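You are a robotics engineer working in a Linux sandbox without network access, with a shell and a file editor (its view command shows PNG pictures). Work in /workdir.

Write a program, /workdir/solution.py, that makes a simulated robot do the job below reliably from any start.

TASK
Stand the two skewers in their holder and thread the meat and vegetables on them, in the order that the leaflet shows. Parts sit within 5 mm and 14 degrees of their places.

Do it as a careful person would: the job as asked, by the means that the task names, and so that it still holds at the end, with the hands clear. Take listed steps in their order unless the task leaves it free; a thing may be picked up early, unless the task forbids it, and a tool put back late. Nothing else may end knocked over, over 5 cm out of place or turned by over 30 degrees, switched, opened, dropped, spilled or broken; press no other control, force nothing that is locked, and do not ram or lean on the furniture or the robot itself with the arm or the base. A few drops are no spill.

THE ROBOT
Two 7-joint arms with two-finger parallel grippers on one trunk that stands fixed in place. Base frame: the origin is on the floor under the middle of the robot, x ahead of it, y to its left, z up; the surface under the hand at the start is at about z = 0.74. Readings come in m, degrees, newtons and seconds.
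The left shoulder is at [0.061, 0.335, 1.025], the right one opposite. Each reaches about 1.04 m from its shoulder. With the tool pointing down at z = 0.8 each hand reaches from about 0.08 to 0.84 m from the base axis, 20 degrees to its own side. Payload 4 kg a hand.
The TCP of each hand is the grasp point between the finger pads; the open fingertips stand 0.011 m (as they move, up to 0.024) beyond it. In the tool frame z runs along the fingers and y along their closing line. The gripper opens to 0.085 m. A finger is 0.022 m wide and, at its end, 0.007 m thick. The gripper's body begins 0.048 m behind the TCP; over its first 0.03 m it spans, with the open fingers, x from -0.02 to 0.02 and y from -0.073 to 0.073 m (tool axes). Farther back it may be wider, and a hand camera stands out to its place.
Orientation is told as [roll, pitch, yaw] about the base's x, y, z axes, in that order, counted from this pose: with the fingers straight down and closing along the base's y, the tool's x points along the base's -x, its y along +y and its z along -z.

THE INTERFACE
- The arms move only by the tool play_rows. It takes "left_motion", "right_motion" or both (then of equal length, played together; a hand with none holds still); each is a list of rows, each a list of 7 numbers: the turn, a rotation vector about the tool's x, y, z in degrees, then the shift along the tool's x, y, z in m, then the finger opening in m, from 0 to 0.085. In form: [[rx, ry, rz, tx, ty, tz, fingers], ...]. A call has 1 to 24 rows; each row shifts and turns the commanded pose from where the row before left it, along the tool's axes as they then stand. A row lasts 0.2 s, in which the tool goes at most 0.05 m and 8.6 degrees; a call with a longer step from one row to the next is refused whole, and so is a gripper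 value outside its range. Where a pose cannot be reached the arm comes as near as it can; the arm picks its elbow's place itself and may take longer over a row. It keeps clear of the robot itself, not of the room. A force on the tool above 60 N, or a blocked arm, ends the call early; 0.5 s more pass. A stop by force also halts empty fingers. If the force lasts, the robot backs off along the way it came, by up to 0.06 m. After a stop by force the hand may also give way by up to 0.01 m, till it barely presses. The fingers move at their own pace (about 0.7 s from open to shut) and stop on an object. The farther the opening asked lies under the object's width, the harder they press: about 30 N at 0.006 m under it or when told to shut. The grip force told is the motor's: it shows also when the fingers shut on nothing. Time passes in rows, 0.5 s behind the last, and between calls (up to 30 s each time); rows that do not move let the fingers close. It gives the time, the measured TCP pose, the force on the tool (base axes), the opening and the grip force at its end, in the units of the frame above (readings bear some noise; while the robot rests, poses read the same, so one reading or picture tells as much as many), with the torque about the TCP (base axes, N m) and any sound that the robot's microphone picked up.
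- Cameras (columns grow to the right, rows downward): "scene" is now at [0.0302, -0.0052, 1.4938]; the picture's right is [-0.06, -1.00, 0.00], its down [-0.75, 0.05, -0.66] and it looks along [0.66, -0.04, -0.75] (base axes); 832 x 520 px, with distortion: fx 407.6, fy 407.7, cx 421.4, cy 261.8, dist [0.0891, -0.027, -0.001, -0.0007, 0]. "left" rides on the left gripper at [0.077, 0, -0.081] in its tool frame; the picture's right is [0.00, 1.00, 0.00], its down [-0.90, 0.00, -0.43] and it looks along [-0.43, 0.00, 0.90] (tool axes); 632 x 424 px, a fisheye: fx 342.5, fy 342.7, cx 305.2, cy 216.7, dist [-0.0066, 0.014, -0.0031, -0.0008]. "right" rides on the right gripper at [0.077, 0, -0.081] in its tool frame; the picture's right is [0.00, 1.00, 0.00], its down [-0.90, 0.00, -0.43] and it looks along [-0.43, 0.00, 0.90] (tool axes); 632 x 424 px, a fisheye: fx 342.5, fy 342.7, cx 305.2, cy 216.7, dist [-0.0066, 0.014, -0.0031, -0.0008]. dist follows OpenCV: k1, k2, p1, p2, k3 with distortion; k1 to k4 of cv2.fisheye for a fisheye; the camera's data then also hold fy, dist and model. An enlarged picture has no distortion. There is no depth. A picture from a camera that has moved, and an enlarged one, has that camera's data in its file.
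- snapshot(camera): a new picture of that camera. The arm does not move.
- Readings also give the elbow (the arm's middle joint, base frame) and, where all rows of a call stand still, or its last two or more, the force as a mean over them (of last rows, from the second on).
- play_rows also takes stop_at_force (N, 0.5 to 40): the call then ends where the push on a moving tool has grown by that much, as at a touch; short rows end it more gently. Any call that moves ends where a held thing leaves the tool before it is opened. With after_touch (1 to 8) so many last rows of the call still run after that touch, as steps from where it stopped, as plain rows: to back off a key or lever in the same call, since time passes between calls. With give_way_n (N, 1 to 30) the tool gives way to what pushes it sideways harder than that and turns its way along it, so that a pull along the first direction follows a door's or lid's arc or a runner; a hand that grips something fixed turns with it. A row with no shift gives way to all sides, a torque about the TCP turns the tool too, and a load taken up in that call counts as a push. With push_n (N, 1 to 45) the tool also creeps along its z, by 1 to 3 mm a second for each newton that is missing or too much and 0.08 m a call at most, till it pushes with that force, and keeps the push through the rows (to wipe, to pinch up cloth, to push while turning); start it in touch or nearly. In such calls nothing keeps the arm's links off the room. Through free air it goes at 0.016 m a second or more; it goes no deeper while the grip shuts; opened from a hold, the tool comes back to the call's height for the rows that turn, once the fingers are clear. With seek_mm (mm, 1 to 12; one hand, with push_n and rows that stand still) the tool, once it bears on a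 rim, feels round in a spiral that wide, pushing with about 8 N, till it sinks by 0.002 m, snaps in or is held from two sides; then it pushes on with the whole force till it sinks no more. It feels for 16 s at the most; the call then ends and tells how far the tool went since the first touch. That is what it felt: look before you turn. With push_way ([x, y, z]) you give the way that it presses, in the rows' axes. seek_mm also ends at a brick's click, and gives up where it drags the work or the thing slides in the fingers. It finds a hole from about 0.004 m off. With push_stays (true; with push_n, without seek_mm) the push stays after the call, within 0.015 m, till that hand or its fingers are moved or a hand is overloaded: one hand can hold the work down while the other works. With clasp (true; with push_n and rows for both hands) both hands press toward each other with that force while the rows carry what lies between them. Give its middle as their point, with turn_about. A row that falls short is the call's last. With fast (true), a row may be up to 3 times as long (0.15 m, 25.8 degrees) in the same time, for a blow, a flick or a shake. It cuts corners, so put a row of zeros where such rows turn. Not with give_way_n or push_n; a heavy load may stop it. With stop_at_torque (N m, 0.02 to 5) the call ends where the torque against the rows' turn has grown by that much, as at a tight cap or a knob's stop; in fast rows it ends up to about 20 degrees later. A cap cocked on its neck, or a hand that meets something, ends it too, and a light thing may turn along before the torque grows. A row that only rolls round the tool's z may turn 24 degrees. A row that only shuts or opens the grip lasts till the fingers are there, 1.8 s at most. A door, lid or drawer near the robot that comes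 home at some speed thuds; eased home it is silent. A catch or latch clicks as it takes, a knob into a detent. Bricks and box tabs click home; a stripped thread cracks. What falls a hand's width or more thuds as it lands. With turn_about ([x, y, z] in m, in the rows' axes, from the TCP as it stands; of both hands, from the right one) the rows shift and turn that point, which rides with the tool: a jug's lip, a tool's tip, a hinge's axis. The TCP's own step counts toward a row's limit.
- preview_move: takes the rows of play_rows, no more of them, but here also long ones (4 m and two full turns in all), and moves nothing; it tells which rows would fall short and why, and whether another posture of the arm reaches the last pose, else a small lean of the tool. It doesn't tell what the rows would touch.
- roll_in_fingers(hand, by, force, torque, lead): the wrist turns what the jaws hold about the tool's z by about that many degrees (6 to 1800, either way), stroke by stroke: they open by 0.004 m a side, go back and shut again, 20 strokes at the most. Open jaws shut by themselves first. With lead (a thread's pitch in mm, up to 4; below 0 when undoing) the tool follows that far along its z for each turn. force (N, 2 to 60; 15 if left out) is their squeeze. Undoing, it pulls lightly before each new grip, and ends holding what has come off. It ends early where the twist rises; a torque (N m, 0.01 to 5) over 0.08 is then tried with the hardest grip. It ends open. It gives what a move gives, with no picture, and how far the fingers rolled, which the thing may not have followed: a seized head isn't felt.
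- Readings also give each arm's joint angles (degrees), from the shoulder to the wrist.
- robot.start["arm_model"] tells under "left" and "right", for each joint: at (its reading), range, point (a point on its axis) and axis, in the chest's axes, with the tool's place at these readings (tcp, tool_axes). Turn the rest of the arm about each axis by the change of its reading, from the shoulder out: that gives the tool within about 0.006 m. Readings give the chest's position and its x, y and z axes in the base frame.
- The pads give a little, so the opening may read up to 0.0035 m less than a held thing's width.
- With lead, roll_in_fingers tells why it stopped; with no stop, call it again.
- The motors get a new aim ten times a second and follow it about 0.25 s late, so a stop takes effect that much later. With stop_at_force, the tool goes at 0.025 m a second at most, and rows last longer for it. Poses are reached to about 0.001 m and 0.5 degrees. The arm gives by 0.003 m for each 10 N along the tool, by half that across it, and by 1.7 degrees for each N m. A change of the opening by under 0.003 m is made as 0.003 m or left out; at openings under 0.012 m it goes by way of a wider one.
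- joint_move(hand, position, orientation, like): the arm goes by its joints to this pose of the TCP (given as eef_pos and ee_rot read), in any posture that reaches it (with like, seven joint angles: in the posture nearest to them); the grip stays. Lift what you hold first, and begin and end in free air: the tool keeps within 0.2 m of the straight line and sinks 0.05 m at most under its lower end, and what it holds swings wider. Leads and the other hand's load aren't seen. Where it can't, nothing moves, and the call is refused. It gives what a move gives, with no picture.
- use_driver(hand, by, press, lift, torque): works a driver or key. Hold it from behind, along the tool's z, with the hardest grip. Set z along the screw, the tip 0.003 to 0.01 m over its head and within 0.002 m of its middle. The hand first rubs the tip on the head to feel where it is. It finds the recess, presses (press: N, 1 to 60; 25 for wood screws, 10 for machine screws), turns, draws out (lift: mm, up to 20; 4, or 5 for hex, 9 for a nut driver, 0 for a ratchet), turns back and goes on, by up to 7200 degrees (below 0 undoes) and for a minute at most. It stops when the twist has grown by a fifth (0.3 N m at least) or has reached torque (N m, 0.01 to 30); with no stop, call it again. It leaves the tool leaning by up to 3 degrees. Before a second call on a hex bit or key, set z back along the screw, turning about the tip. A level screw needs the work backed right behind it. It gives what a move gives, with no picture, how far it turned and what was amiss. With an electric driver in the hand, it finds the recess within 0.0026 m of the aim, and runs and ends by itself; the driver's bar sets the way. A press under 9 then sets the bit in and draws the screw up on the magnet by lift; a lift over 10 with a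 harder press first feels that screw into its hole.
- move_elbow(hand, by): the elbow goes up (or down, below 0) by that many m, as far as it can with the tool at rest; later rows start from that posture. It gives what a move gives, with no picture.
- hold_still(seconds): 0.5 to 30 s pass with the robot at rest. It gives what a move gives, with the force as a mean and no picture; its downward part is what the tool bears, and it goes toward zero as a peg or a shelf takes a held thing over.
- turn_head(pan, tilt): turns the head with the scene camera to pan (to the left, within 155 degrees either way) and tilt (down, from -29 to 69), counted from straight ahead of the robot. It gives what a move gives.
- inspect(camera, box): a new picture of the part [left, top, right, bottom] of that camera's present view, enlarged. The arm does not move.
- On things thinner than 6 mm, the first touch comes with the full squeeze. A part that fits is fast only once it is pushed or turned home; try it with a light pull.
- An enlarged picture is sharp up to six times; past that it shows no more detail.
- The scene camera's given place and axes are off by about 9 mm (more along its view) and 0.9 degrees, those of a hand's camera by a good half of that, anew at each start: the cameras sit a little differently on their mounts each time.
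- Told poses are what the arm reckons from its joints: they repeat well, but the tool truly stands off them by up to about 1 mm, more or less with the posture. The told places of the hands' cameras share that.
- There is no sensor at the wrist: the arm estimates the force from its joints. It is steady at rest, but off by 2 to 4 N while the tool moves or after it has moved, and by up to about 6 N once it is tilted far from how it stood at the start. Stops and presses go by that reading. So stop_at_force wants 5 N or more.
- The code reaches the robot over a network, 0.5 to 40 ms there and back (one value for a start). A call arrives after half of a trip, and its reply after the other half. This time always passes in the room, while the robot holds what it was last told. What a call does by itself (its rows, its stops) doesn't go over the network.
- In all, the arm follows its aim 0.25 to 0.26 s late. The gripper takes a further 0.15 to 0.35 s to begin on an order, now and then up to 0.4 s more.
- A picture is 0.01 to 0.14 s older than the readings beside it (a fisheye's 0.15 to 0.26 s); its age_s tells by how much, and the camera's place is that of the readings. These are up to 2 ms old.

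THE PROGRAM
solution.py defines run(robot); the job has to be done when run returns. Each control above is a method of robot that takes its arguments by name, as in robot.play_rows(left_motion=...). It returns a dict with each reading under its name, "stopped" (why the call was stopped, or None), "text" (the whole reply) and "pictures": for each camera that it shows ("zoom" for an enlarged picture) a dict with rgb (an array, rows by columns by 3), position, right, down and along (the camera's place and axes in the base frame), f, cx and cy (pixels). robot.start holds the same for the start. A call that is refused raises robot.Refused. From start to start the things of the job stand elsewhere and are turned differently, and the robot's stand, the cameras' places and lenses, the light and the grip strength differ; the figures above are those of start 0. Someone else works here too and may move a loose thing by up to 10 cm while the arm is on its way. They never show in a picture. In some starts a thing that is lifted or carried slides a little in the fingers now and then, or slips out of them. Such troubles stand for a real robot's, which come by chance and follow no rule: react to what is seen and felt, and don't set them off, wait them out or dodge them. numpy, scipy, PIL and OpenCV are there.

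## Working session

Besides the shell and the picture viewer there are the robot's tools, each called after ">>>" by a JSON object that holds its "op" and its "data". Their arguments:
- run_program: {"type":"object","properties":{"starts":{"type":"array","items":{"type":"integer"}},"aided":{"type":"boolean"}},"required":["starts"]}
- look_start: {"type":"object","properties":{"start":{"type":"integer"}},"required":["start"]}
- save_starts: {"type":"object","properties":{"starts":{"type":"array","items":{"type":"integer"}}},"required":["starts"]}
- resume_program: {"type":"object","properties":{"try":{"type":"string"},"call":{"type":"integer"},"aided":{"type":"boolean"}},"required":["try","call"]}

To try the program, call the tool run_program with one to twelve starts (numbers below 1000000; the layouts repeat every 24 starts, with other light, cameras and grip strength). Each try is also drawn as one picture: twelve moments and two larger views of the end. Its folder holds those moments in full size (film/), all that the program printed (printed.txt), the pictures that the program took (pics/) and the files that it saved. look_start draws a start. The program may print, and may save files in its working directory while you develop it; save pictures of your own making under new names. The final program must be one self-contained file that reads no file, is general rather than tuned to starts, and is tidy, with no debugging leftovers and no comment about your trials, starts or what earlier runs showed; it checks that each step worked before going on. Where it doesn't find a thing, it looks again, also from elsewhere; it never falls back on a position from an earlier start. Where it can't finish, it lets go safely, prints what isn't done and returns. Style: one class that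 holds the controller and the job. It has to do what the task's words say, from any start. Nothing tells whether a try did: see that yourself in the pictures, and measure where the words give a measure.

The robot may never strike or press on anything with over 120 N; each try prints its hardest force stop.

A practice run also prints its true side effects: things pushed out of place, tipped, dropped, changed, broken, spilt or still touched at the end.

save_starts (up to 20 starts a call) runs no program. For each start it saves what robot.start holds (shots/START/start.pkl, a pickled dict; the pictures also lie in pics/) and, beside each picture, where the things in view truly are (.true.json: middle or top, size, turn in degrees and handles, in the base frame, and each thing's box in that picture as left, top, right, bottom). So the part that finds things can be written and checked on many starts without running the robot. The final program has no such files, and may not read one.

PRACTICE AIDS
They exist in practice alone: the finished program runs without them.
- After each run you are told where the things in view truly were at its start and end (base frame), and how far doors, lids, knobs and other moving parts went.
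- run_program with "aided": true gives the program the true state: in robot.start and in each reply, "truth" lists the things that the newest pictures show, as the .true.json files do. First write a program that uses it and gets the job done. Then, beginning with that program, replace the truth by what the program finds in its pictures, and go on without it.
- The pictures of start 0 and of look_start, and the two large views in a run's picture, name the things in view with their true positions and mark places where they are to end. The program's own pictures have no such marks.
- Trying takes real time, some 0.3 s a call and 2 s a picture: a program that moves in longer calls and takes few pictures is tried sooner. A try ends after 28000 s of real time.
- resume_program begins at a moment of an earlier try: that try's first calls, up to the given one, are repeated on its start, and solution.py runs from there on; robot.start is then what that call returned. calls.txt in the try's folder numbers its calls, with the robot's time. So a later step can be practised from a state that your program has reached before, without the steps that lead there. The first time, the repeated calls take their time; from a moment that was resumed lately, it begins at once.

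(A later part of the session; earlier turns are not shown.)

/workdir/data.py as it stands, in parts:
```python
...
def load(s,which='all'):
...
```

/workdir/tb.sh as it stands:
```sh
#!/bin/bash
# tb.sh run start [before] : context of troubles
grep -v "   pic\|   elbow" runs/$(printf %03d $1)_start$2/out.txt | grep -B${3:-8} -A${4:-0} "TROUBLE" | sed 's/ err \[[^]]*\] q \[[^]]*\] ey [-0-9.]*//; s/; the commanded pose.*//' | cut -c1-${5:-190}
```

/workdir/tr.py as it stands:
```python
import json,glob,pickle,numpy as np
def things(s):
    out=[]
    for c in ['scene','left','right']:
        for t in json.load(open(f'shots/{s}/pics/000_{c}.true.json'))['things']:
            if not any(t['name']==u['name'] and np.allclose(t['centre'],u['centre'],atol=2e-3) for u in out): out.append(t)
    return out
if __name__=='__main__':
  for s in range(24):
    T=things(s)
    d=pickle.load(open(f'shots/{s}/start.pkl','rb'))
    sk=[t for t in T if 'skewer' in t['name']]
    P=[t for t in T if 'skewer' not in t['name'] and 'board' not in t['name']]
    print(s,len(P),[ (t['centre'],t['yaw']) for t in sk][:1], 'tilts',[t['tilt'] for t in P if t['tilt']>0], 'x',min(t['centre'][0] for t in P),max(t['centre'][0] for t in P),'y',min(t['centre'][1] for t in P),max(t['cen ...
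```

>>> {"op": "run_program", "data": {"starts": [52,65,72,27,32,33,34,35,37,38,42,44], "aided": true}}

```text
start 52: the program ran to its end; ended at 1196 s after 775 calls; force stops 0; side effects: none; picture: runs/021_start52/film.png
truly, at the start (base frame, m): beech-handled skewer middle [0.556, -0.103, 0.759], turned 180.0 degrees; beech-handled skewer middle [0.604, -0.103, 0.759], turned -180.0 degrees; lamb cube middle [0.669, -0.13, 0.757], turned -49.0 degrees; onion chunk middle [0.636, -0.51, 0.754], turned 106.0 degrees; lamb cube middle [0.628, 0.256, 0.766], turned 10.0 degrees; pepper chunk middle [0.744, -0.137, 0.756], turned -159.0 degrees; lamb cube middle [0.807, -0.132, 0.754], turned 76.0 degrees; chicken cube middle [0.667, 0.337, 0.765], turned 1.0 degrees; pepper chunk middle [0.701, -0.333, 0.762], turned 52.0 degrees; chicken cube middle [0.746, 0.083, 0.755], turned 11.0 degrees; small tomato middle [0.733, -0.407, 0.766], turned -123.0 degrees; chicken cube middle [0.7, 0.213, 0.765], turned 47.0 degrees; blue prep board middle [0.667, -0.378, 0.746], turned -104.0 degrees; white prep board middle [0.66, 0.219, 0.746], turned -81.0 degrees
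truly, at the end (base frame, m): beech-handled skewer middle [0.72, -0.04, 0.853], turned -90.0 degrees; beech-handled skewer middle [0.72, -0.16, 0.853], turned -90.0 degrees; lamb cube middle [0.72, -0.04, 0.868], turned -93.0 degrees; onion chunk middle [0.72, -0.04, 0.845], turned 88.0 degrees; lamb cube middle [0.72, -0.041, 0.916], turned -94.0 degrees; pepper chunk middle [0.72, -0.159, 0.845], turned -90.0 degrees; lamb cube middle [0.72, -0.04, 0.822], turned 90.0 degrees; chicken cube middle [0.72, -0.16, 0.924], turned 88.0 degrees; pepper chunk middle [0.72, -0.04, 0.892], turned -93.0 degrees; chicken cube middle [0.72, -0.161, 0.821], turned -88.0 degrees; small tomato middle [0.72, -0.159, 0.896], turned -90.0 degrees; chicken cube middle [0.72, -0.159, 0.868], turned 89.0 degrees; white prep board middle [0.66, 0.219, 0.746], turned -81.0 degrees; blue prep board middle [0.667, -0.378, 0.746], turned -104.0 degrees
t 1196 real 1702 pics 192 standing 2 threaded [5, 5] ['114 the pepper is not where it was']

start 65: the program ran to its end; ended at 1092 s after 719 calls; force stops 0; side effects: none; picture: runs/021_start65/film.png
truly, at the start (base frame, m): beech-handled skewer middle [0.556, -0.203, 0.759], turned 180.0 degrees; beech-handled skewer middle [0.604, -0.203, 0.759], turned -180.0 degrees; lamb cube middle [0.65, 0.229, 0.754], turned -132.0 degrees; onion chunk middle [0.675, -0.544, 0.761], turned -77.0 degrees; lamb cube middle [0.734, 0.237, 0.754], turned -112.0 degrees; pepper chunk middle [0.78, -0.492, 0.762], turned -139.0 degrees; lamb cube middle [0.634, -0.055, 0.757], turned -138.0 degrees; chicken cube middle [0.676, -0.059, 0.755], turned 10.0 degrees; pepper chunk middle [0.772, -0.39, 0.75], turned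 -163.0 degrees; chicken cube middle [0.744, -0.184, 0.76], turned 24.0 degrees; small tomato middle [0.59, -0.585, 0.766], turned 136.0 degrees; chicken cube middle [0.501, 0.1, 0.753], turned 3.0 degrees; blue prep board middle [0.678, -0.51, 0.746], turned -106.0 degrees; white prep board middle [0.685, 0.09, 0.746], turned -90.0 degrees
truly, at the end (base frame, m): beech-handled skewer middle [0.72, -0.26, 0.853], turned -90.0 degrees; beech-handled skewer middle [0.72, -0.14, 0.853], turned -90.0 degrees; lamb cube middle [0.72, -0.14, 0.868], turned 89.0 degrees; onion chunk middle [0.72, -0.14, 0.845], turned -93.0 degrees; lamb cube middle [0.72, -0.14, 0.916], turned -93.0 degrees; pepper chunk middle [0.721, -0.139, 0.892], turned -90.0 degrees; lamb cube middle [0.72, -0.14, 0.822], turned -90.0 degrees; chicken cube middle [0.72, -0.26, 0.868], turned 93.0 degrees; pepper chunk middle [0.719, -0.26, 0.845], turned 91.0 degrees; chicken cube middle [0.72, -0.26, 0.821], turned -90.0 degrees; small tomato middle [0.72, -0.26, 0.896], turned -91.0 degrees; chicken cube middle [0.72, -0.26, 0.924], turned 91.0 degrees; blue prep board middle [0.678, -0.51, 0.746], turned -106.0 degrees; white prep board middle [0.685, 0.09, 0.746], turned -90.0 degrees
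t 1092 real 1591 pics 190 standing 2 threaded [5, 5] ['380 what the left hand carried slipped out']

start 72: the program ran to its end; ended at 1225 s after 784 calls; force stops 0; side effects: sk tomato0 broken; picture: runs/021_start72/film.png
truly, at the start (base frame, m): beech-handled skewer middle [0.556, -0.103, 0.759], turned 180.0 degrees; beech-handled skewer middle [0.604, -0.103, 0.759], turned -180.0 degrees; lamb cube middle [0.664, -0.113, 0.757], turned 77.0 degrees; onion chunk middle [0.549, -0.261, 0.749], turned -118.0 degrees; lamb cube middle [0.745, 0.027, 0.756], turned -131.0 degrees; pepper chunk middle [0.637, -0.422, 0.762], turned 78.0 degrees; lamb cube middle [0.75, -0.147, 0.76], turned -10.0 degrees; chicken cube middle [0.648, 0.351, 0.754], turned -158.0 degrees; pepper chunk middle [0.759, -0.373, 0.762], turned 10.0 degrees; chicken cube middle [0.694, 0.128, 0.765], turned -167.0 degrees; small tomato middle [0.662, -0.215, 0.755], turned -83.0 degrees; chicken cube middle [0.635, 0.271, 0.765], turned 111.0 degrees; white prep board middle [0.685, 0.19, 0.746], turned -90.0 degrees; blue prep board middle [0.658, -0.422, 0.746], turned -102.0 degrees
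truly, at the end (base frame, m): beech-handled skewer middle [0.72, -0.16, 0.853], turned -91.0 degrees; beech-handled skewer middle [0.72, -0.04, 0.853], turned -90.0 degrees; lamb cube middle [0.72, -0.041, 0.868], turned 89.0 degrees; onion chunk middle [0.72, -0.041, 0.845], turned -91.0 degrees; lamb cube middle [0.72, -0.04, 0.916], turned 89.0 degrees; pepper chunk middle [0.72, -0.161, 0.845], turned 90.0 degrees; lamb cube middle [0.72, -0.041, 0.822], turned 90.0 degrees; chicken cube middle [0.72, -0.161, 0.924], turned -94.0 degrees; pepper chunk middle [0.72, -0.041, 0.892], turned 90.0 degrees; chicken cube middle [0.72, -0.16, 0.821], turned -91.0 degrees; small tomato middle [0.72, -0.16, 0.896], turned -90.0 degrees; chicken cube middle [0.72, -0.16, 0.868], turned 89.0 degrees; blue prep board middle [0.658, -0.422, 0.746], turned -102.0 degrees; white prep board middle [0.685, 0.19, 0.746], turned -90.0 degrees
t 1225 real 1713 pics 197 standing 2 threaded [5, 5] []

start 27: the program ran to its end; ended at 1217 s after 790 calls; force stops 0; side effects: none; picture: runs/021_start27/film.png
truly, at the start (base frame, m): beech-handled skewer middle [0.556, -0.103, 0.759], turned 180.0 degrees; beech-handled skewer middle [0.604, -0.103, 0.759], turned -180.0 degrees; lamb cube middle [0.838, 0.275, 0.754], turned 53.0 degrees; onion chunk middle [0.661, -0.305, 0.761], turned -88.0 degrees; lamb cube middle [0.818, -0.052, 0.754], turned 86.0 degrees; pepper chunk middle [0.704, -0.458, 0.762], turned 28.0 degrees; lamb cube middle [0.664, 0.317, 0.766], turned 71.0 degrees; chicken cube middle [0.721, 0.256, 0.765], turned -58.0 degrees; pepper chunk middle [0.757, -0.259, 0.762], turned 92.0 degrees; chicken cube middle [0.742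, 0.344, 0.754], turned -63.0 degrees; small tomato middle [0.574, -0.407, 0.766], turned -158.0 degrees; chicken cube middle [0.542, 0.259, 0.765], turned -52.0 degrees; white prep board middle [0.645, 0.214, 0.746], turned -96.0 degrees
truly, at the end (base frame, m): beech-handled skewer middle [0.72, -0.16, 0.853], turned -90.0 degrees; beech-handled skewer middle [0.72, -0.04, 0.853], turned -89.0 degrees; lamb cube middle [0.72, -0.04, 0.916], turned 87.0 degrees; onion chunk middle [0.72, -0.04, 0.845], turned -93.0 degrees; lamb cube middle [0.72, -0.04, 0.822], turned 89.0 degrees; pepper chunk middle [0.72, -0.04, 0.892], turned -90.0 degrees; lamb cube middle [0.72, -0.04, 0.868], turned 90.0 degrees; chicken cube middle [0.72, -0.159, 0.821], turned -91.0 degrees; pepper chunk middle [0.72, -0.16, 0.845], turned 89.0 degrees; chicken cube middle [0.72, -0.159, 0.924], turned 88.0 degrees; small tomato middle [0.72, -0.16, 0.896], turned 89.0 degrees; chicken cube middle [0.72, -0.159, 0.868], turned -90.0 degrees; white prep board middle [0.645, 0.214, 0.746], turned -96.0 degrees; blue prep board middle [0.693, -0.358, 0.746], turned -84.0 degrees
t 1217 real 1757 pics 197 standing 2 threaded [5, 5] []

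start 32: the program ran to its end; ended at 1081 s after 740 calls; force stops 0; side effects: none; picture: runs/021_start32/film.png
truly, at the start (base frame, m): beech-handled skewer middle [0.556, -0.103, 0.759], turned 180.0 degrees; beech-handled skewer middle [0.604, -0.103, 0.759], turned -180.0 degrees; lamb cube middle [0.695, 0.266, 0.766], turned 129.0 degrees; onion chunk middle [0.774, -0.048, 0.751], turned 101.0 degrees; lamb cube middle [0.801, 0.06, 0.766], turned 178.0 degrees; pepper chunk middle [0.66, -0.274, 0.762], turned 59.0 degrees; lamb cube middle [0.658, 0.023, 0.754], turned 178.0 degrees; chicken cube middle [0.729, 0.349, 0.754], turned -87.0 degrees; pepper chunk middle [0.622, -0.505, 0.762], turned -26.0 degrees; chicken cube middle [0.589, 0.084, 0.765], turned 14.0 degrees; small tomato middle [0.753, -0.463, 0.766], turned -77.0 degrees; chicken cube middle [0.625, 0.269, 0.765], turned -164.0 degrees; white prep board middle [0.696, 0.174, 0.746], turned -90.0 degrees; blue prep board middle [0.658, -0.39, 0.746], turned -83.0 degrees
truly, at the end (base frame, m): beech-handled skewer middle [0.72, -0.16, 0.853], turned -90.0 degrees; beech-handled skewer middle [0.72, -0.04, 0.853], turned -92.0 degrees; lamb cube middle [0.721, -0.04, 0.868], turned 87.0 degrees; onion chunk middle [0.72, -0.04, 0.845], turned 89.0 degrees; lamb cube middle [0.72, -0.04, 0.916], turned -93.0 degrees; pepper chunk middle [0.72, -0.159, 0.845], turned 90.0 degrees; lamb cube middle [0.72, -0.04, 0.822], turned -93.0 degrees; chicken cube middle [0.72, -0.16, 0.924], turned -91.0 degrees; pepper chunk middle [0.72, -0.04, 0.892], turned -91.0 degrees; chicken cube middle [0.72, -0.16, 0.821], turned 88.0 degrees; small tomato middle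 [0.72, -0.159, 0.896], turned -92.0 degrees; chicken cube middle [0.72, -0.16, 0.868], turned -94.0 degrees; blue prep board middle [0.658, -0.39, 0.746], turned -83.0 degrees; white prep board middle [0.696, 0.174, 0.746], turned -90.0 degrees
t 1081 real 1613 pics 195 standing 2 threaded [5, 5] ['KNOCK 249', '249 the left arm fell short: stopped in row 4 (left hand): the arm was blocked (upper arm on something outside); the commanded pose is now the measured one', '387 the chicken has slid in the fingers', '886 the lamb has slid in the fingers']

start 33: the program ran to its end; ended at 758 s after 520 calls; force stops 0; side effects: none; picture: runs/021_start33/film.png
truly, at the start (base frame, m): beech-handled skewer middle [0.556, -0.053, 0.759], turned 180.0 degrees; beech-handled skewer middle [0.604, -0.053, 0.759], turned -180.0 degrees; lamb cube middle [0.75, -0.089, 0.76], turned -25.0 degrees; onion chunk middle [0.692, -0.269, 0.761], turned -10.0 degrees; lamb cube middle [0.715, 0.304, 0.766], turned 102.0 degrees; pepper chunk middle [0.59, -0.427, 0.762], turned -20.0 degrees; lamb cube middle [0.644, 0.354, 0.766], turned 60.0 degrees; chicken cube middle [0.725, 0.078, 0.756], turned -54.0 degrees; pepper chunk middle [0.508, -0.12, 0.75], turned -11.0 degrees; chicken cube middle [0.788, 0.323, 0.765], turned 8.0 degrees; small tomato middle [0.707, -0.516, 0.755], turned 161.0 degrees; chicken cube middle [0.559, 0.391, 0.758], turned -111.0 degrees; white prep board middle [0.676, 0.275, 0.746], turned -77.0 degrees; blue prep board middle [0.684, -0.375, 0.746], turned -97.0 degrees
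truly, at the end (base frame, m): beech-handled skewer middle [0.72, 0.01, 0.853], turned -90.0 degrees; beech-handled skewer middle [0.746, -0.019, 0.753], turned -92.0 degrees; lamb cube middle [0.649, 0.189, 0.766], turned -70.0 degrees; onion chunk middle [0.692, -0.269, 0.761], turned -10.0 degrees; lamb cube middle [0.715, 0.304, 0.766], turned 102.0 degrees; pepper chunk middle [0.59, -0.427, 0.762], turned -20.0 degrees; lamb cube middle [0.644, 0.354, 0.766], turned 60.0 degrees; chicken cube middle [0.631, -0.29, 0.765], turned 21.0 degrees; pepper chunk middle [0.508, -0.12, 0.75], turned -11.0 degrees; chicken cube middle [0.788, 0.323, 0.765], turned 8.0 degrees; small tomato middle [0.707, -0.516, 0.755], turned 161.0 degrees; chicken cube middle [0.559, 0.391, 0.758], turned -111.0 degrees; blue prep board middle [0.684, -0.375, 0.746], turned -97.0 degrees; white prep board middle [0.676, 0.275, 0.746], turned -77.0 degrees
t 758 real 1072 pics 173 standing 1 threaded [0, 0] ['165 what the right hand carried slipped out', '251 no loose skewer is to be seen', '284 no loose skewer is to be seen', '317 no loose skewer is to be seen', '350 no loose skewer is to be seen', '383 no loose skewer is to be seen', '416 no loose skewer is to be seen', '454 there is no way to take the skewer', '491 no loose skewer is to be seen', '524 no loose skewer is to be seen', '557 no loose skewer is to be seen', '589 no loose skewer is to be seen', '621 no loose skewer is to be seen', '659 there is no way to take the skewer']

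start 34: the program ran to its end; ended at 1274 s after 813 calls; force stops 0; side effects: none; picture: runs/021_start34/film.png
truly, at the start (base frame, m): beech-handled skewer middle [0.556, -0.103, 0.759], turned 180.0 degrees; beech-handled skewer middle [0.604, -0.103, 0.759], turned -180.0 degrees; lamb cube middle [0.755, -0.16, 0.76], turned 108.0 degrees; onion chunk middle [0.651, -0.397, 0.761], turned -147.0 degrees; lamb cube middle [0.578, 0.348, 0.754], turned -63.0 degrees; pepper chunk middle [0.589, -0.494, 0.762], turned -165.0 degrees; lamb cube middle [0.674, 0.315, 0.766], turned 151.0 degrees; chicken cube middle [0.523, 0.13, 0.757], turned 179.0 degrees; pepper chunk middle [0.671, -0.146, 0.753], turned -27.0 degrees; chicken cube middle [0.768, 0.016, 0.757], turned -24.0 degrees; small tomato middle [0.684, -0.226, 0.755], turned -56.0 degrees; chicken cube middle [0.733, -0.092, 0.76], turned 107.0 degrees; white prep board middle [0.655, 0.217, 0.746], turned -82.0 degrees; blue prep board middle [0.664, -0.417, 0.746], turned -83.0 degrees
truly, at the end (base frame, m): beech-handled skewer middle [0.72, -0.16, 0.853], turned -90.0 degrees; beech-handled skewer middle [0.72, -0.04, 0.853], turned -90.0 degrees; lamb cube middle [0.719, -0.04, 0.822], turned 89.0 degrees; onion chunk middle [0.72, -0.041, 0.845], turned 92.0 degrees; lamb cube middle [0.72, -0.041, 0.916], turned 88.0 degrees; pepper chunk middle [0.72, -0.04, 0.892], turned 89.0 degrees; lamb cube middle [0.72, -0.041, 0.868], turned 89.0 degrees; chicken cube middle [0.72, -0.16, 0.924], turned 88.0 degrees; pepper chunk middle [0.72, -0.16, 0.845], turned 91.0 degrees; chicken cube middle [0.721, -0.16, 0.821], turned -91.0 degrees; small tomato middle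 [0.721, -0.16, 0.896], turned -90.0 degrees; chicken cube middle [0.72, -0.16, 0.868], turned 89.0 degrees; white prep board middle [0.655, 0.217, 0.746], turned -82.0 degrees; blue prep board middle [0.664, -0.417, 0.746], turned -83.0 degrees
t 1274 real 1836 pics 204 standing 2 threaded [5, 5] ['550 what the left hand carried slipped out']

start 35: the program ran to its end; ended at 1055 s after 713 calls; force stops 0; side effects: none; picture: runs/021_start35/film.png
truly, at the start (base frame, m): beech-handled skewer middle [0.556, -0.103, 0.759], turned 180.0 degrees; beech-handled skewer middle [0.604, -0.103, 0.759], turned -180.0 degrees; lamb cube middle [0.559, 0.137, 0.766], turned 79.0 degrees; onion chunk middle [0.645, -0.338, 0.761], turned -94.0 degrees; lamb cube middle [0.502, 0.121, 0.759], turned -143.0 degrees; pepper chunk middle [0.53, -0.378, 0.75], turned 147.0 degrees; lamb cube middle [0.705, 0.285, 0.766], turned 70.0 degrees; chicken cube middle [0.783, -0.049, 0.754], turned -107.0 degrees; pepper chunk middle [0.777, -0.171, 0.75], turned 146.0 degrees; chicken cube middle [0.779, 0.281, 0.765], turned 175.0 degrees; small tomato middle [0.67, -0.491, 0.766], turned -170.0 degrees; chicken cube middle [0.62, 0.194, 0.765], turned -48.0 degrees; white prep board middle [0.661, 0.226, 0.746], turned -102.0 degrees
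truly, at the end (base frame, m): beech-handled skewer middle [0.72, -0.16, 0.853], turned -90.0 degrees; beech-handled skewer middle [0.72, -0.04, 0.853], turned -90.0 degrees; lamb cube middle [0.72, -0.039, 0.822], turned 90.0 degrees; onion chunk middle [0.72, -0.04, 0.845], turned -91.0 degrees; lamb cube middle [0.72, -0.039, 0.868], turned -92.0 degrees; pepper chunk middle [0.72, -0.04, 0.892], turned 91.0 degrees; lamb cube middle [0.721, -0.039, 0.916], turned 90.0 degrees; chicken cube middle [0.721, -0.16, 0.821], turned -91.0 degrees; pepper chunk middle [0.72, -0.16, 0.845], turned -90.0 degrees; chicken cube middle [0.721, -0.16, 0.924], turned 88.0 degrees; small tomato middle [0.72, -0.16, 0.896], turned -92.0 degrees; chicken cube middle [0.72, -0.16, 0.868], turned -92.0 degrees; white prep board middle [0.661, 0.226, 0.746], turned -102.0 degrees; blue prep board middle [0.688, -0.373, 0.746], turned -91.0 degrees
t 1055 real 1597 pics 187 standing 2 threaded [5, 5] []

start 37: the program ran to its end; ended at 990 s after 660 calls; force stops 0; side effects: none; picture: runs/021_start37/film.png
truly, at the start (base frame, m): beech-handled skewer middle [0.556, -0.103, 0.759], turned 180.0 degrees; beech-handled skewer middle [0.604, -0.103, 0.759], turned -180.0 degrees; lamb cube middle [0.788, 0.05, 0.758], turned -152.0 degrees; onion chunk middle [0.519, -0.288, 0.749], turned 168.0 degrees; lamb cube middle [0.764, 0.121, 0.766], turned -11.0 degrees; pepper chunk middle [0.758, -0.482, 0.762], turned 139.0 degrees; lamb cube middle [0.694, 0.089, 0.766], turned 46.0 degrees; chicken cube middle [0.53, 0.213, 0.754], turned -148.0 degrees; pepper chunk middle [0.611, -0.257, 0.752], turned 28.0 degrees; chicken cube middle [0.732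, -0.128, 0.76], turned 116.0 degrees; small tomato middle [0.753, -0.397, 0.766], turned -51.0 degrees; chicken cube middle [0.843, 0.259, 0.754], turned 139.0 degrees; blue prep board middle [0.672, -0.391, 0.746], turned -87.0 degrees; white prep board middle [0.685, 0.19, 0.746], turned -90.0 degrees
truly, at the end (base frame, m): beech-handled skewer middle [0.72, -0.16, 0.853], turned -90.0 degrees; beech-handled skewer middle [0.72, -0.04, 0.853], turned -90.0 degrees; lamb cube middle [0.72, -0.039, 0.822], turned -93.0 degrees; onion chunk middle [0.721, -0.039, 0.845], turned -91.0 degrees; lamb cube middle [0.72, -0.039, 0.916], turned -92.0 degrees; pepper chunk middle [0.72, -0.04, 0.892], turned 89.0 degrees; lamb cube middle [0.72, -0.04, 0.868], turned -94.0 degrees; chicken cube middle [0.72, -0.16, 0.868], turned -92.0 degrees; pepper chunk middle [0.72, -0.161, 0.845], turned -92.0 degrees; chicken cube middle [0.72, -0.159, 0.821], turned -90.0 degrees; small tomato middle [0.72, -0.159, 0.896], turned -92.0 degrees; chicken cube middle [0.721, -0.16, 0.924], turned 90.0 degrees; white prep board middle [0.685, 0.19, 0.746], turned -90.0 degrees; blue prep board middle [0.672, -0.391, 0.746], turned -87.0 degrees
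t 990 real 1495 pics 177 standing 2 threaded [5, 5] ['684 the pepper is not where it was']

start 38: the program ran to its end; ended at 1412 s after 890 calls; force stops 0; side effects: none; picture: runs/021_start38/film.png
truly, at the start (base frame, m): beech-handled skewer middle [0.556, -0.103, 0.759], turned 180.0 degrees; beech-handled skewer middle [0.604, -0.103, 0.759], turned -180.0 degrees; lamb cube middle [0.673, 0.232, 0.766], turned 111.0 degrees; onion chunk middle [0.712, -0.436, 0.761], turned 154.0 degrees; lamb cube middle [0.7, 0.358, 0.754], turned 68.0 degrees; pepper chunk middle [0.594, -0.269, 0.75], turned -142.0 degrees; lamb cube middle [0.695, 0.134, 0.766], turned 132.0 degrees; chicken cube middle [0.801, 0.299, 0.765], turned -172.0 degrees; pepper chunk middle [0.753, -0.072, 0.756], turned -121.0 degrees; chicken cube middle [0.58, 0.232, 0.765], turned 135.0 degrees; small tomato middle [0.712, -0.505, 0.766], turned 122.0 degrees; chicken cube middle [0.616, 0.293, 0.765], turned -126.0 degrees; blue prep board middle [0.684, -0.422, 0.746], turned -98.0 degrees; white prep board middle [0.69, 0.216, 0.746], turned -96.0 degrees
truly, at the end (base frame, m): beech-handled skewer middle [0.72, -0.04, 0.853], turned -90.0 degrees; beech-handled skewer middle [0.72, -0.16, 0.853], turned -90.0 degrees; lamb cube middle [0.72, -0.041, 0.868], turned 88.0 degrees; onion chunk middle [0.721, -0.041, 0.845], turned 89.0 degrees; lamb cube middle [0.72, -0.04, 0.916], turned -87.0 degrees; pepper chunk middle [0.72, -0.041, 0.892], turned 90.0 degrees; lamb cube middle [0.72, -0.041, 0.822], turned 89.0 degrees; chicken cube middle [0.72, -0.16, 0.924], turned 89.0 degrees; pepper chunk middle [0.72, -0.16, 0.845], turned -92.0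 degrees; chicken cube middle [0.72, -0.16, 0.821], turned 89.0 degrees; small tomato middle [0.721, -0.16, 0.896], turned 90.0 degrees; chicken cube middle [0.72, -0.161, 0.868], turned -94.0 degrees; blue prep board middle [0.684, -0.423, 0.746], turned -98.0 degrees; white prep board middle [0.69, 0.216, 0.746], turned -96.0 degrees
t 1412 real 1969 pics 208 standing 2 threaded [5, 5] ['206 the left blade is not over its socket', '491 what the right hand carried slipped out', '1048 what the left hand carried slipped out', '1366 what the right hand carried slipped out']

start 42: the program ran to its end; ended at 1024 s after 700 calls; force stops 0; side effects: none; picture: runs/021_start42/film.png
truly, at the start (base frame, m): beech-handled skewer middle [0.556, -0.053, 0.759], turned 180.0 degrees; beech-handled skewer middle [0.604, -0.053, 0.759], turned -180.0 degrees; lamb cube middle [0.51, 0.195, 0.754], turned 162.0 degrees; onion chunk middle [0.537, -0.327, 0.749], turned -167.0 degrees; lamb cube middle [0.749, 0.027, 0.76], turned -33.0 degrees; pepper chunk middle [0.624, -0.346, 0.762], turned -115.0 degrees; lamb cube middle [0.774, 0.387, 0.766], turned 120.0 degrees; chicken cube middle [0.731, 0.135, 0.754], turned 87.0 degrees; pepper chunk middle [0.704, -0.491, 0.762], turned -54.0 degrees; chicken cube middle [0.524, 0.299, 0.755], turned 103.0 degrees; small tomato middle [0.805, -0.41, 0.766], turned -9.0 degrees; chicken cube middle [0.693, 0.34, 0.765], turned -59.0 degrees; white prep board middle [0.686, 0.272, 0.746], turned -87.0 degrees
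truly, at the end (base frame, m): beech-handled skewer middle [0.72, -0.11, 0.853], turned -90.0 degrees; beech-handled skewer middle [0.72, 0.01, 0.853], turned -90.0 degrees; lamb cube middle [0.72, 0.009, 0.868], turned 89.0 degrees; onion chunk middle [0.72, 0.009, 0.845], turned -92.0 degrees; lamb cube middle [0.72, 0.01, 0.822], turned -91.0 degrees; pepper chunk middle [0.72, -0.111, 0.845], turned -90.0 degrees; lamb cube middle [0.72, 0.009, 0.916], turned 90.0 degrees; chicken cube middle [0.72, -0.11, 0.821], turned -91.0 degrees; pepper chunk middle [0.72, 0.009, 0.892], turned -90.0 degrees; chicken cube middle [0.72, -0.111, 0.868], turned 90.0 degrees; small tomato middle [0.72, -0.11, 0.896], turned 90.0 degrees; chicken cube middle [0.72, -0.11, 0.924], turned -92.0 degrees; blue prep board middle [0.697, -0.388, 0.746], turned -92.0 degrees; white prep board middle [0.686, 0.272, 0.746], turned -87.0 degrees
t 1024 real 1518 pics 180 standing 2 threaded [5, 5] []

start 44: the program ran to its end; ended at 984 s after 643 calls; force stops 0; side effects: none; picture: runs/021_start44/film.png
truly, at the start (base frame, m): beech-handled skewer middle [0.556, -0.103, 0.759], turned 180.0 degrees; beech-handled skewer middle [0.604, -0.103, 0.759], turned -180.0 degrees; lamb cube middle [0.764, 0.045, 0.754], turned -112.0 degrees; onion chunk middle [0.692, -0.312, 0.761], turned 100.0 degrees; lamb cube middle [0.533, 0.184, 0.754], turned -103.0 degrees; pepper chunk middle [0.563, -0.473, 0.762], turned 52.0 degrees; lamb cube middle [0.509, -0.004, 0.754], turned 104.0 degrees; chicken cube middle [0.655, 0.286, 0.765], turned -130.0 degrees; pepper chunk middle [0.508, -0.374, 0.755], turned -131.0 degrees; chicken cube middle [0.741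, -0.099, 0.76], turned -2.0 degrees; small tomato middle [0.829, -0.341, 0.754], turned 167.0 degrees; chicken cube middle [0.686, 0.129, 0.765], turned 158.0 degrees; blue prep board middle [0.657, -0.43, 0.746], turned -80.0 degrees; white prep board middle [0.697, 0.209, 0.746], turned -91.0 degrees
truly, at the end (base frame, m): beech-handled skewer middle [0.72, -0.16, 0.853], turned -90.0 degrees; beech-handled skewer middle [0.72, -0.04, 0.853], turned -91.0 degrees; lamb cube middle [0.72, -0.04, 0.822], turned -91.0 degrees; onion chunk middle [0.72, -0.04, 0.845], turned 88.0 degrees; lamb cube middle [0.72, -0.04, 0.868], turned -94.0 degrees; pepper chunk middle [0.72, -0.04, 0.892], turned 90.0 degrees; lamb cube middle [0.72, -0.04, 0.916], turned 89.0 degrees; chicken cube middle [0.72, -0.16, 0.924], turned 88.0 degrees; pepper chunk middle [0.72, -0.16, 0.845], turned -89.0 degrees; chicken cube middle [0.72, -0.16, 0.821], turned -92.0 degrees; small tomato middle [0.72, -0.159, 0.896], turned -90.0 degrees; chicken cube middle [0.721, -0.16, 0.868], turned -90.0 degrees; blue prep board middle [0.657, -0.43, 0.746], turned -80.0 degrees; white prep board middle [0.697, 0.209, 0.746], turned -91.0 degrees
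t 984 real 1454 pics 172 standing 2 threaded [5, 5] []
```

```bash
cd /workdir && grep -n -i "tomato" runs/021_start72/out.txt | cut -c1-200 | head -30; cat runs/021_start72/printed.txt | cut -c1-300; grep -i -n "broke\|crack\|heard" runs/021_start72/calls.txt | head
```

```text
47:65/123 > examine {kind=tomato centre=[662.5 -216.6 754.5]}
52:   {kind=tomato centre=[660.4 -216.8 754.5] flat=True tilt=0 yaw=97} TRUE [0.662, -0.215, 0.755] err [-1.6 -1.8 -0.5] yaw -83.0 tilt 0
53:78/133 > plan_move {kind=tomato centre=[660.4 -216.8 754.5] flat=True tilt=0 yaw=97} right True
55:78/137 > take {kind=tomato centre=[660.4 -216.8 754.5] flat=True tilt=0 yaw=97} {hand=right pose=[657.2 -217.2 767.5|187 -0 15] width=0.0340 hold=0.0101 put_tilt=15.0000 cost=0.0000}
802:906/1318 > survey tomato
811:918/1332 > examine {kind=tomato centre=[593.1 -321.4 766.5]}
820:   {kind=tomato centre=[590.0 -320.7 766.5] flat=True tilt=0 yaw=71} TRUE [0.592, -0.319, 0.766] err [-2.0 -1.7 0.5] yaw -110.0 tilt 0
821:929/1348 > thread {kind=tomato centre=[590.0 -320.7 766.5] flat=True tilt=0 yaw=71} {hand=right pose=[586.4 -330.9 775.3|251 0 60] width=0.0340 hold=0.0088}
822:929/1348 > take {kind=tomato centre=[590.0 -320.7 766.5] flat=True tilt=0 yaw=71} {hand=right pose=[586.4 -330.9 775.3|251 0 60] width=0.0340 hold=0.0088}
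t 1225 real 1713 pics 197 standing 2 threaded [5, 5] [] 
```

```bash
cd /workdir && ./tb.sh 21 32 14 6 210 | head -40
```

```text
  blade [719.6 -41.8] vs socket [0.0 -1.4]
   mv 232 l 2 [669.4 65.5 942.5|103 0 55] g 85.3 0.1 
   mv 236 l 12 [670.0 329.6 1050.0|180 0 22] g 85.3 0.1 
236/358 > examine {kind=lamb centre=[651.3 120.1 766.0]}
   mv 238 l 7 [588.3 184.0 841.4|160 25 18] g 85.3 0.0 
   mv 240 l 8 [563.6 116.3 843.7|160 -25 18] g 85.3 0.0 
   {kind=lamb centre=[649.8 119.4 766.0] flat=True tilt=0 yaw=107} TRUE [0.65, 0.119, 0.766] err [-0.2 0.4 -0.0] yaw -72.0 tilt 0
240/366 > thread {kind=lamb centre=[649.8 119.4 766.0] flat=True tilt=0 yaw=107} {hand=left pose=[646.5 130.0 780.9|107 0 60] width=0.0296 hold=0.0037}
240/366 > take {kind=lamb centre=[649.8 119.4 766.0] flat=True tilt=0 yaw=107} {hand=left pose=[646.5 130.0 780.9|107 0 60] width=0.0296 hold=0.0037}
   fingers l (0.0386) 0.0392 0.0
   mv 243 l 2 [578.4 119.0 839.6|150 -21 26] g 39.2 0.0 
   mv 245 l 2 [593.5 121.4 836.6|141 -16 33] g 39.2 0.1 
   mv 246 l 3 [616.2 125.1 832.0|126 -9 45] g 39.2 0.0 
   !! ['the left upper arm leant on something, up to 25 N', 'stops so far: 1', 'stopped in row 4 (left hand): the arm was blocked (upper arm on something outside)
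TROUBLE the left arm fell short: stopped in row 4 (left hand): the arm was blocked (upper arm on something outside)
249/373 > recover
249/373 > survey lamb
   mv 250 l 2 [634.5 153.6 872.5|130 -4 45] g 39.2 0.1 
   mv 251 l 2 [643.4 197.6 916.9|142 -3 39] g 39.2 0.1 
   mv 253 l 6 [670.0 329.6 1050.0|180 0 22] g 39.2 0.1 
   la[695 266] la[731 156] la[798  60] ch[730 350] ch[628 272] ch[590  85] pe[ 619 -507] pe[ 658 -273] on[732  99] to[ 754 -467] ()
--
   mv 367 r 2 [618.7 -186.9 920.9|188 -0 43] g 39.2 0.1 
   mv 370 r 7 [577.6 80.7 820.4|194 0 60] g 39.2 0.2 
   mv 373 r 1 [576.6 79.7 775.4|194 0 60] g 39.2 0.0 
   fingers r (0.0259) 0.0295 7.2
   fingers r (0.0259) 0.0295 6.8
   slot [8.0 0.8 7.4] change [-0.0 1.6 -0.1] TRUE [0.589, 0.083, 0.766] err [-1.3 -2.1 -0.5] yaw 13.0 tilt 0
   mv 376 r 1 [577.4 79.1 820.8|194 0 60] g 29.5 7.1 
   mv 377 r 2 [591.0 42.0 864.7|198 0 47] g 29.2 6.8 
   mv 382 r 19 [719.1 -169.9 1013.8|270 0 60] g 29.2 6.3 
   mv 384 r 1 [719.1 -169.9 987.8|270 0 60] g 29.2 6.7 
   mv 385 r 1 [719.1 -169.9 987.8|270 0 60] g 29.2 6.7 
   mv 386 r 1 [719.1 -169.9 987.8|270 0 60] g 29.2 6.8 
   mv 387 r 1 [719.1 -169.9 987.8|270 0 60] g 29.2 6.5 
   slot [7.1 0.1 5.9] change [-0.9 -0.7 -1.5] TRUE [0.72, -0.16, 0.978] err [-0.1 -1.7 0.1] yaw 86.0 tilt 3
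TROUBLE the chicken has slid in the fingers
387/560 > recover
   mv 388 r 1 [719.7 -170.4 1013.5|269 -0 60] g 29.2 6.8 
388/562 > put right [577.4 79.1 776.8|194 0 60]
```

```bash
cd /workdir && sed -n '55,75p;821,860p' runs/021_start72/out.txt | cut -c1-200; sed -n 1,3p runs/021_start72/calls.txt | cut -c1-300
```

```text
78/137 > take {kind=tomato centre=[660.4 -216.8 754.5] flat=True tilt=0 yaw=97} {hand=right pose=[657.2 -217.2 767.5|187 -0 15] width=0.0340 hold=0.0101 put_tilt=15.0000 cost=0.0000}
   fingers r (0.0430) 0.0428 0.1
   mv 84 r 4 [657.2 -217.2 812.5|187 -0 15] err [-0.3 0.2 1.0] q [  3  46 -14  88  19  34 -19] ey -0.32 g 42.8 0.0 
   pic 23 right (632, 632)
   mv 86 r 1 [657.1 -216.7 767.5|187 -0 15] err [-0.1 0.0 -0.3] q [  4  50 -11  89  20  28 -20] ey -0.31 g 42.8 0.1 
   fingers r (0.0295) 0.0319 11.5
   fingers r (0.0295) 0.0319 11.8
   mv 90 r 1 [657.1 -216.7 812.5|187 -0 15] err [-0.7 -0.3 -0.5] q [  3  46 -13  88  19  34 -19] ey -0.32 g 31.9 11.1 
90/149 > put right [587.1 -319.9 780.7|160 0 15]
   mv 91 r 4 [587.1 -319.9 825.7|160 0 15] err [0.4 0.0 1.0] q [  5  36   0 103  15  28 -37] ey -0.32 g 31.9 11.7 
   mv 94 r 1 [587.1 -319.9 780.7|160 0 15] err [-0.4 0.3 -0.4] q [  5  41   0 105  15  21 -38] ey -0.31 g 31.9 11.2 
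   fingers r (0.0460) 0.046 0.2
   mv 96 r 1 [586.7 -320.0 825.4|160 -0 15] err [0.1 0.4 0.5] q [  4  36  -1 103  14  27 -36] ey -0.32 g 46.0 0.1 
96/159 > survey skewer
   mv 99 r 8 [670.0 -530.6 1050.0|180 0 22] err [0.9 0.0 -0.7] q [-33  34 -21  65   6  62  16] ey -0.46 g 46.0 0.1 
   pic 24 scene (518, 832)
   pic 25 scene (518, 832)
   stripes 0.15 0.77
   stripes 0.01 1.05
   la[ 669 -114] la[747  27] la[ 756 -147] ch[635 272] ch[645 351] ch[694 128] pe[ 761 -375] pe[ 638 -424] on[ 549 -263] to[ 593 -321] ({middle=[557.3 -21.7 758.0] way=[-10.0 -1000.0 0.0]}, {middle=[6
99/165 > examine {kind=lamb centre=[669.4 -114.0 754.0]}
929/1348 > thread {kind=tomato centre=[590.0 -320.7 766.5] flat=True tilt=0 yaw=71} {hand=right pose=[586.4 -330.9 775.3|251 0 60] width=0.0340 hold=0.0088}
929/1348 > take {kind=tomato centre=[590.0 -320.7 766.5] flat=True tilt=0 yaw=71} {hand=right pose=[586.4 -330.9 775.3|251 0 60] width=0.0340 hold=0.0088}
   fingers r (0.0430) 0.0428 0.1
   elbow 933 right [-34  35 -14 115 -45  31  58] [0.2559, -0.467, 1.371]
   mv 934 r 5 [538.7 -348.7 832.5|204 -17 32] err [-0.1 0.5 -0.1] q [-42  40 -27 116 -48  22  86] ey -0.52 g 42.8 0.0 
   elbow 936 right [-33  38 -14 116 -61  29  97] [0.2701, -0.4749, 1.36]
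   mv 938 r 5 [562.6 -339.8 826.4|227 -8 46] err [-0.1 -0.4 0.2] q [-44  47 -24 111 -61  34 127] ey -0.55 g 42.8 0.1 
   elbow 939 right [-36  45 -12 111 -69  41 133] [0.2991, -0.5068, 1.3221]
   mv 941 r 5 [586.4 -330.9 820.3|251 0 60] err [0.1 -0.1 0.3] q [-39  59 -14  94 -57  60 144] ey -0.56 g 42.8 0.0 
   pic 166 right (632, 632)
   mv 944 r 1 [588.0 -331.3 775.3|251 0 60] err [-0.1 -0.1 0.1] q [-39  64 -14  92 -57  58 148] ey -0.57 g 42.8 0.1 
   !! ['stopped in row 1 (right hand): the held thing left the tool; the commanded pose is now the measured one'] F [2.5, -1.1, 3.2] g 0.0292 0.1
   fingers r (0.0295) 0.0292 0.1
   fingers r (0.0265) 0.0279 7.3
   fingers r (0.0265) 0.0279 7.4
   pic 167 right (632, 632)
   slot [10.1 -0.3 7.2] change [0.0 -0.3 0.1] TRUE [0.592, -0.319, 0.766] err [-0.7 -1.9 0.5] yaw -110.0 tilt 0
   mv 949 r 1 [587.8 -331.7 820.8|250 0 60] err [-0.3 0.0 -0.6] q [-39  59 -15  93 -56  60 144] ey -0.56 g 27.9 7.6 
   mv 952 r 9 [720.1 -173.4 1013.8|270 0 60] err [0.4 0.4 0.3] q [-14  61 -16  42 -46  88 102] ey -0.43 g 27.9 7.2 
   mv 953 r 1 [720.1 -173.4 987.8|270 0 60] err [-0.1 -0.5 0.1] q [-15  62 -16  44 -45  86 105] ey -0.43 g 27.9 6.9 
   mv 954 r 1 [720.1 -173.4 987.8|270 0 60] err [0.0 -0.1 -0.2] q [-15  62 -16  45 -45  85 105] ey -0.43 g 27.9 7.0 
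   pic 168 right (632, 632)
   slot [10.1 -0.3 7.2] change [-0.0 -0.0 -0.0] TRUE [0.72, -0.16, 0.978] err [-0.2 -2.2 0.3] yaw -91.0 tilt 0
   mv 956 r 1 [720.1 -173.4 978.8|270 0 60] err [0.0 0.3 -0.0] q [-15  63 -16  45 -45  85 106] ey -0.43 g 27.9 7.0 
   pic 169 right (632, 632)
   slot [10.1 -0.3 7.2] change [-0.0 -0.0 -0.0] TRUE [0.72, -0.159, 0.969] err [-0.3 -2.8 0.5] yaw -90.0 tilt 0
   mv 958 r 1 [720.1 -173.4 970.8|270 0 60] err [-0.3 -0.1 -0.1] q [-15  63 -16  46 -45  84 107] ey -0.43 g 27.9 6.8 
   pic 170 right (632, 632)
   slot [10.1 -0.3 7.2] change [0.0 0.0 0.0] TRUE [0.719, -0.16, 0.961] err [0.5 -2.2 0.4] yaw -91.0 tilt 0
   mv 961 r 1 [720.1 -173.4 906.3|270 0 60] err [0.3 0.1 -0.0] q [-15  68 -15  48 -46  81 113] ey -0.43 g 27.9 7.0 
   fingers r (0.0510) 0.0508 0.0
   mv 964 r 1 [720.7 -243.3 918.4|270 0 60] err [-0.3 0.4 -0.1] q [-20  69 -15  42 -44  88 112] ey -0.47 g 50.8 0.0 
   pic 171 right (632, 632)
   share 0.94
964/1408 > survey lamb
   mv 968 r 15 [670.0 -530.6 1050.0|180 0 22] err [-0.6 0.1 -0.1] q [ -9  33  24  67 -26  65  35] ey -0.37 g 50.8 0.0 
   pic 172 scene (518, 832)
   pic 173 scene (518, 832)
   la[750 180] ch[645 351] ()
968/1415 > examine {kind=lamb centre=[750.3 180.3 766.0]}
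1 1.7 s move_elbow
2 4.0 s move_elbow
3 9.3 s play_rows
```

```bash
cd /workdir && n=$(grep -n "TROUBLE" runs/021_start32/out.txt | head -1 | cut -d: -f1); sed -n "$((n-12)),$((n+4))p" runs/021_start32/out.txt | cut -c1-260; ls runs/021_start32/ runs/021_start32/film; python3 - <<'E'
import pickle
s=pickle.load(open('/workdir/shots/8/start.pkl','rb')); print({k:v for k,v in s.items() if k not in('pictures','arm_model','text')}); print(s['pictures']['scene']['position'])
E
```

```text
   mv 238 l 7 [588.3 184.0 841.4|160 25 18] err [0.1 -1.0 0.4] q [-13  43 -20  98 -28  35  38] ey 0.40 g 85.3 0.0 
   pic 47 left (632, 632)
   mv 240 l 8 [563.6 116.3 843.7|160 -25 18] err [-0.3 0.1 -0.8] q [ 63  44  39 100   5  30 -16] ey 0.07 g 85.3 0.0 
   pic 48 left (632, 632)
   {kind=lamb centre=[649.8 119.4 766.0] flat=True tilt=0 yaw=107} TRUE [0.65, 0.119, 0.766] err [-0.2 0.4 -0.0] yaw -72.0 tilt 0
240/366 > thread {kind=lamb centre=[649.8 119.4 766.0] flat=True tilt=0 yaw=107} {hand=left pose=[646.5 130.0 780.9|107 0 60] width=0.0296 hold=0.0037}
240/366 > take {kind=lamb centre=[649.8 119.4 766.0] flat=True tilt=0 yaw=107} {hand=left pose=[646.5 130.0 780.9|107 0 60] width=0.0296 hold=0.0037}
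   fingers l (0.0386) 0.0392 0.0
   mv 243 l 2 [578.4 119.0 839.6|150 -21 26] err [0.4 0.2 0.8] q [ 55  39  32 112   8   8  -7] ey 0.11 g 39.2 0.0 
   mv 245 l 2 [593.5 121.4 836.6|141 -16 33] err [-0.6 -0.2 0.4] q [ 32  36  13 117  17  -9   2] ey 0.20 g 39.2 0.1 
   mv 246 l 3 [616.2 125.1 832.0|126 -9 45] err [0.7 -0.1 -0.9] q [ -8  45 -22 115  46 -18   6] ey 0.38 g 39.2 0.0 
   !! ['the left upper arm leant on something, up to 25 N', 'stops so far: 1', 'stopped in row 4 (left hand): the arm was blocked (upper arm on something outside); the commanded pose is now '] F [0.0, 1.4, -1.2] g 0.0392 0.0
TROUBLE the left arm fell short: stopped in row 4 (left hand): the arm was blocked (upper arm on something outside); the commanded pose is now the measured one
249/373 > recover
249/373 > survey lamb
   mv 250 l 2 [634.5 153.6 872.5|130 -4 45] err [0.4 -0.0 0.5] q [-27  47 -45 109  57   0  -3] ey 0.47 g 39.2 0.1 
   mv 251 l 2 [643.4 197.6 916.9|142 -3 39] err [-0.5 -0.5 -0.3] q [-28  39 -47 107  49  11 -10] ey 0.46 g 39.2 0.1 
runs/021_start32/:
calls.txt
film
film.png
out.txt
pics
printed.txt
solution.py
states.pkl
views.pkl

runs/021_start32/film:
00_0s.png
01_31s.png
02_72s.png
03_126s.png
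04_184s.png
05_257s.png
06_356s.png
07_493s.png
08_640s.png
09_796s.png
10_933s.png
11_1081s.png
{'stopped': None, 't': 0.0, 'left_eef_pos': [0.5221, 0.1503, 0.9983], 'left_ee_rot': [0.0, 0.0, -0.1], 'left_wrist_force': [0.0, 0.0, 0.0], 'left_wrist_torque': [0.0, 0.0, 0.0], 'left_grip_width': 0.0853, 'left_grip_force': 0.0, 'left_joint angles': [-1.8, 33.0, -39.6, 78.1, 21.0, 76.3, 142.0], 'left_elbow': [0.285, 0.3442, 1.3799], 'right_eef_pos': [0.4696, -0.2742, 1.0869], 'right_ee_rot': [0.0, -0.1, 0.0], 'right_wrist_force': [0.0, 0.0, 0.0], 'right_wrist_torque': [0.0, 0.0, 0.0], 'right_grip_width': 0.0853, 'right_grip_force': 0.1, 'right_joint angles': [-37.3, 30.1, -75.4, 81.4, 29.1, 90.2, 144.2], 'right_elbow': [0.2179, -0.463, 1.392], 'chest position': [-0.0, -0.0, 1.0248], 'chest axes': [[1.0, 0.0, 0.0], [0.0, 1.0, 0.0], [0.0, 0.0, 1.0]], 'head pan, tilt': [-7.9, 49.2]}
[ 0.0294 -0.0118  1.4933]
```

```bash
cd /workdir && for f in runs/0{19,20,21}_start*/out.txt; do awk -v n=$(echo $f | cut -d/ -f2) '/> take \{kind=tomato/{on=1; match($0,/\|[^]]*\]/); s=n" "substr($0,RSTART,RLENGTH); match($0,/hold=[0-9.]*/); s=s" "substr($0,RSTART,RLENGTH); c=0; next} on&&/fingers/{c++; if(c>1) s=s" "$3$4":"$5} on&&/!!/{s=s" !!"} on&&(/slot/||/> put/||/TROUBLE/){print s; on=0}' $f; done | sed 's/0\.0//g' | cut -c1-160; cat gp.py | head -30; python3 -c "
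from tr import things
print([ (t['name'],t['size']) for t in things(0)])"
```

```text
020_start25 |193 -0 15] hold=101 (295)326:7.2 (295)326:8.1
020_start25 |250 0 60] hold=088 (295)326:7.5 (295)326:7.0
020_start26 |193 -0 15] hold=101 (295)328:7.1 (295)328:7.6
020_start26 |253 0 60] hold=088 (295)328:7.1 (295)328:7.3
020_start28 |238 0 60] hold=088 (295)328:7.4 (295)328:7.4
020_start29 |263 0 15] hold=101 (295)328:7.1 (295)328:6.6
020_start29 |250 0 60] hold=088 (295)328:6.9 (295)328:8.1
020_start30 |161 0 60] hold=088 (295)32:9.3 (295)32:1
020_start31 |92 -23 30] hold=011 (295)329:10.6 (295)329:10.2
020_start31 |272 0 60] hold=088 (295)324:7.5 (295)324:7.5
020_start36 |237 0 15] hold=101 (295)328:8.4 (295)328:8.2
020_start36 |252 0 60] hold=088 (295)328:6.6 (295)328:6.2
020_start40 |160 -0 15] hold=101 (295)323:8.0 (295)323:7.4
020_start40 |251 0 60] hold=088 (295)323:1 (295)323:9.6
020_start41 |137 0 60] hold=088 (295)323:8.3 (295)323:8.7
020_start43 |274 0 15] hold=101 (295)329:7.1 (295)329:7.2
020_start43 |199 0 60] hold=088 (295)329:6.9 (295)329:8.2
020_start46 |184 -0 15] hold=101 (295)332:7.6 (295)332:7.4
020_start46 |251 0 60] hold=088 (295)328:5.5 (295)328:5.7
020_start47 |181 -0 15] hold=101 (295)328:6.8 (295)328:7.0
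020_start47 |251 0 60] hold=088 (295)328:8.0 (295)328:8.3
021_start27 |294 0 15] hold=101 (295)328:7.6 (295)328:7.5
021_start27 |249 0 60] hold=088 (295)328:7.2 (295)328:7.3
021_start32 |192 -0 15] hold=101 (295)328:6.4 (295)328:6.4
021_start32 |251 0 60] hold=088 (295)328:6.1 (295)328:6.6
021_start34 |212 -0 15] hold=076 (295)328:6.7 (295)328:6.9
021_start34 |253 0 60] hold=088 (295)328:7.0 (295)328:6.3
021_start35 |192 0 60] hold=088 (295)328:6.9 (295)328:7.3
021_start37 |217 -0 15] hold=101 (295)324:7.6 (295)324:8.0
021_start37 |253 0 60] hold=088 (295)328:7.5 (295)328:7.5
021_start38 |213 -0 15] hold=101 (295)327:6.3 (295)327:6.3
021_start38 |250 0 60] hold=088 (295)327:7.2 (295)327:7.0
021_start42 |170 0 60] hold=088 (295)325:11.4 (295)325:8.4
021_start44 |167 0 60] hold=088 (295)328:7.4 (295)328:7.0
021_start52 |237 0 60] hold=088 (295)321:8.0 (295)321:8.2
021_start65 |137 0 60] hold=088 (295)324:8.1 (295)324:8.0
021_start72 |187 -0 15] hold=101 (295)319:11.5 (295)319:11.8
021_start72 |251 0 60] hold=088 !! (295)292:0.1 (265)279:7.3 (265)279:7.4
import re,sys,glob,collections,numpy as np
D=collections.defaultdict(list)
for f in sorted(sum([glob.glob(f'runs/{r}_*/out.txt') for r in sys.argv[1].split(',')],[])):
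    L=open(f).read().split('\n')
    for i,l in enumerate(L):
        m=re.search(r'> take \{kind=(\w+).*flat=True.*width=(\S+)',l)
        if m:
            w=float(m[2]); seq=[]
            for x in L[i+1:]:
                if re.match(r'\d+/\d+ >',x) or 'slot' in x: break
                g=re.match(r'   fingers . \((\S+)\) (\S+) (\S+)',x)
                if g and float(g[1])<w: D[m[1],round(w*1e3,1)].append(((w-float(g[1]))*1e3,(w-float(g[2]))*1e3,float(g[3])))
for k in sorted(D):
    a=np.array(D[k])
    if len(a)<8: continue
    print(k,len(a),' | '.join('u%.1f n%d give %.1f F %.1f (%.1f-%.1f)'%(u,len(b),np.median(b[:,1]),np.median(b[:,2]),b[:,2].min(),b[:,2].max()) for u in np.arange(2.5,13,.5) for b in [a[np.abs(a[:,0]-u)<.25]] if len(b)>2))
[('beech-handled skewer', [0.024, 0.024, 0.214]), ('beech-handled skewer', [0.024, 0.024, 0.214]), ('lamb cube', [0.035, 0.03, 0.028]), ('onion chunk', [0.033, 0.031, 0.018]), ('lamb cube', [0.035, 0.03, 0.028]), ('pepper chunk', [0.03, 0.032, 0.02]), ('lamb cube', [0.035, 0.03, 0.028]), ('chicken cube', [0.038, 0.031, 0.027]), ('pepper chunk', [0.03, 0.032, 0.02]), ('chicken cube', [0.038, 0.031, 0.027]), ('small tomato', [0.035, 0.035, 0.029]), ('chicken cube', [0.038, 0.031, 0.027]), ('blue prep board', [0.24, 0.25, 0.012]), ('white prep board', [0.24, 0.25, 0.012])]awk: fatal: cannot open file `runs/019_start*/out.txt' for reading: No such file or directory
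```

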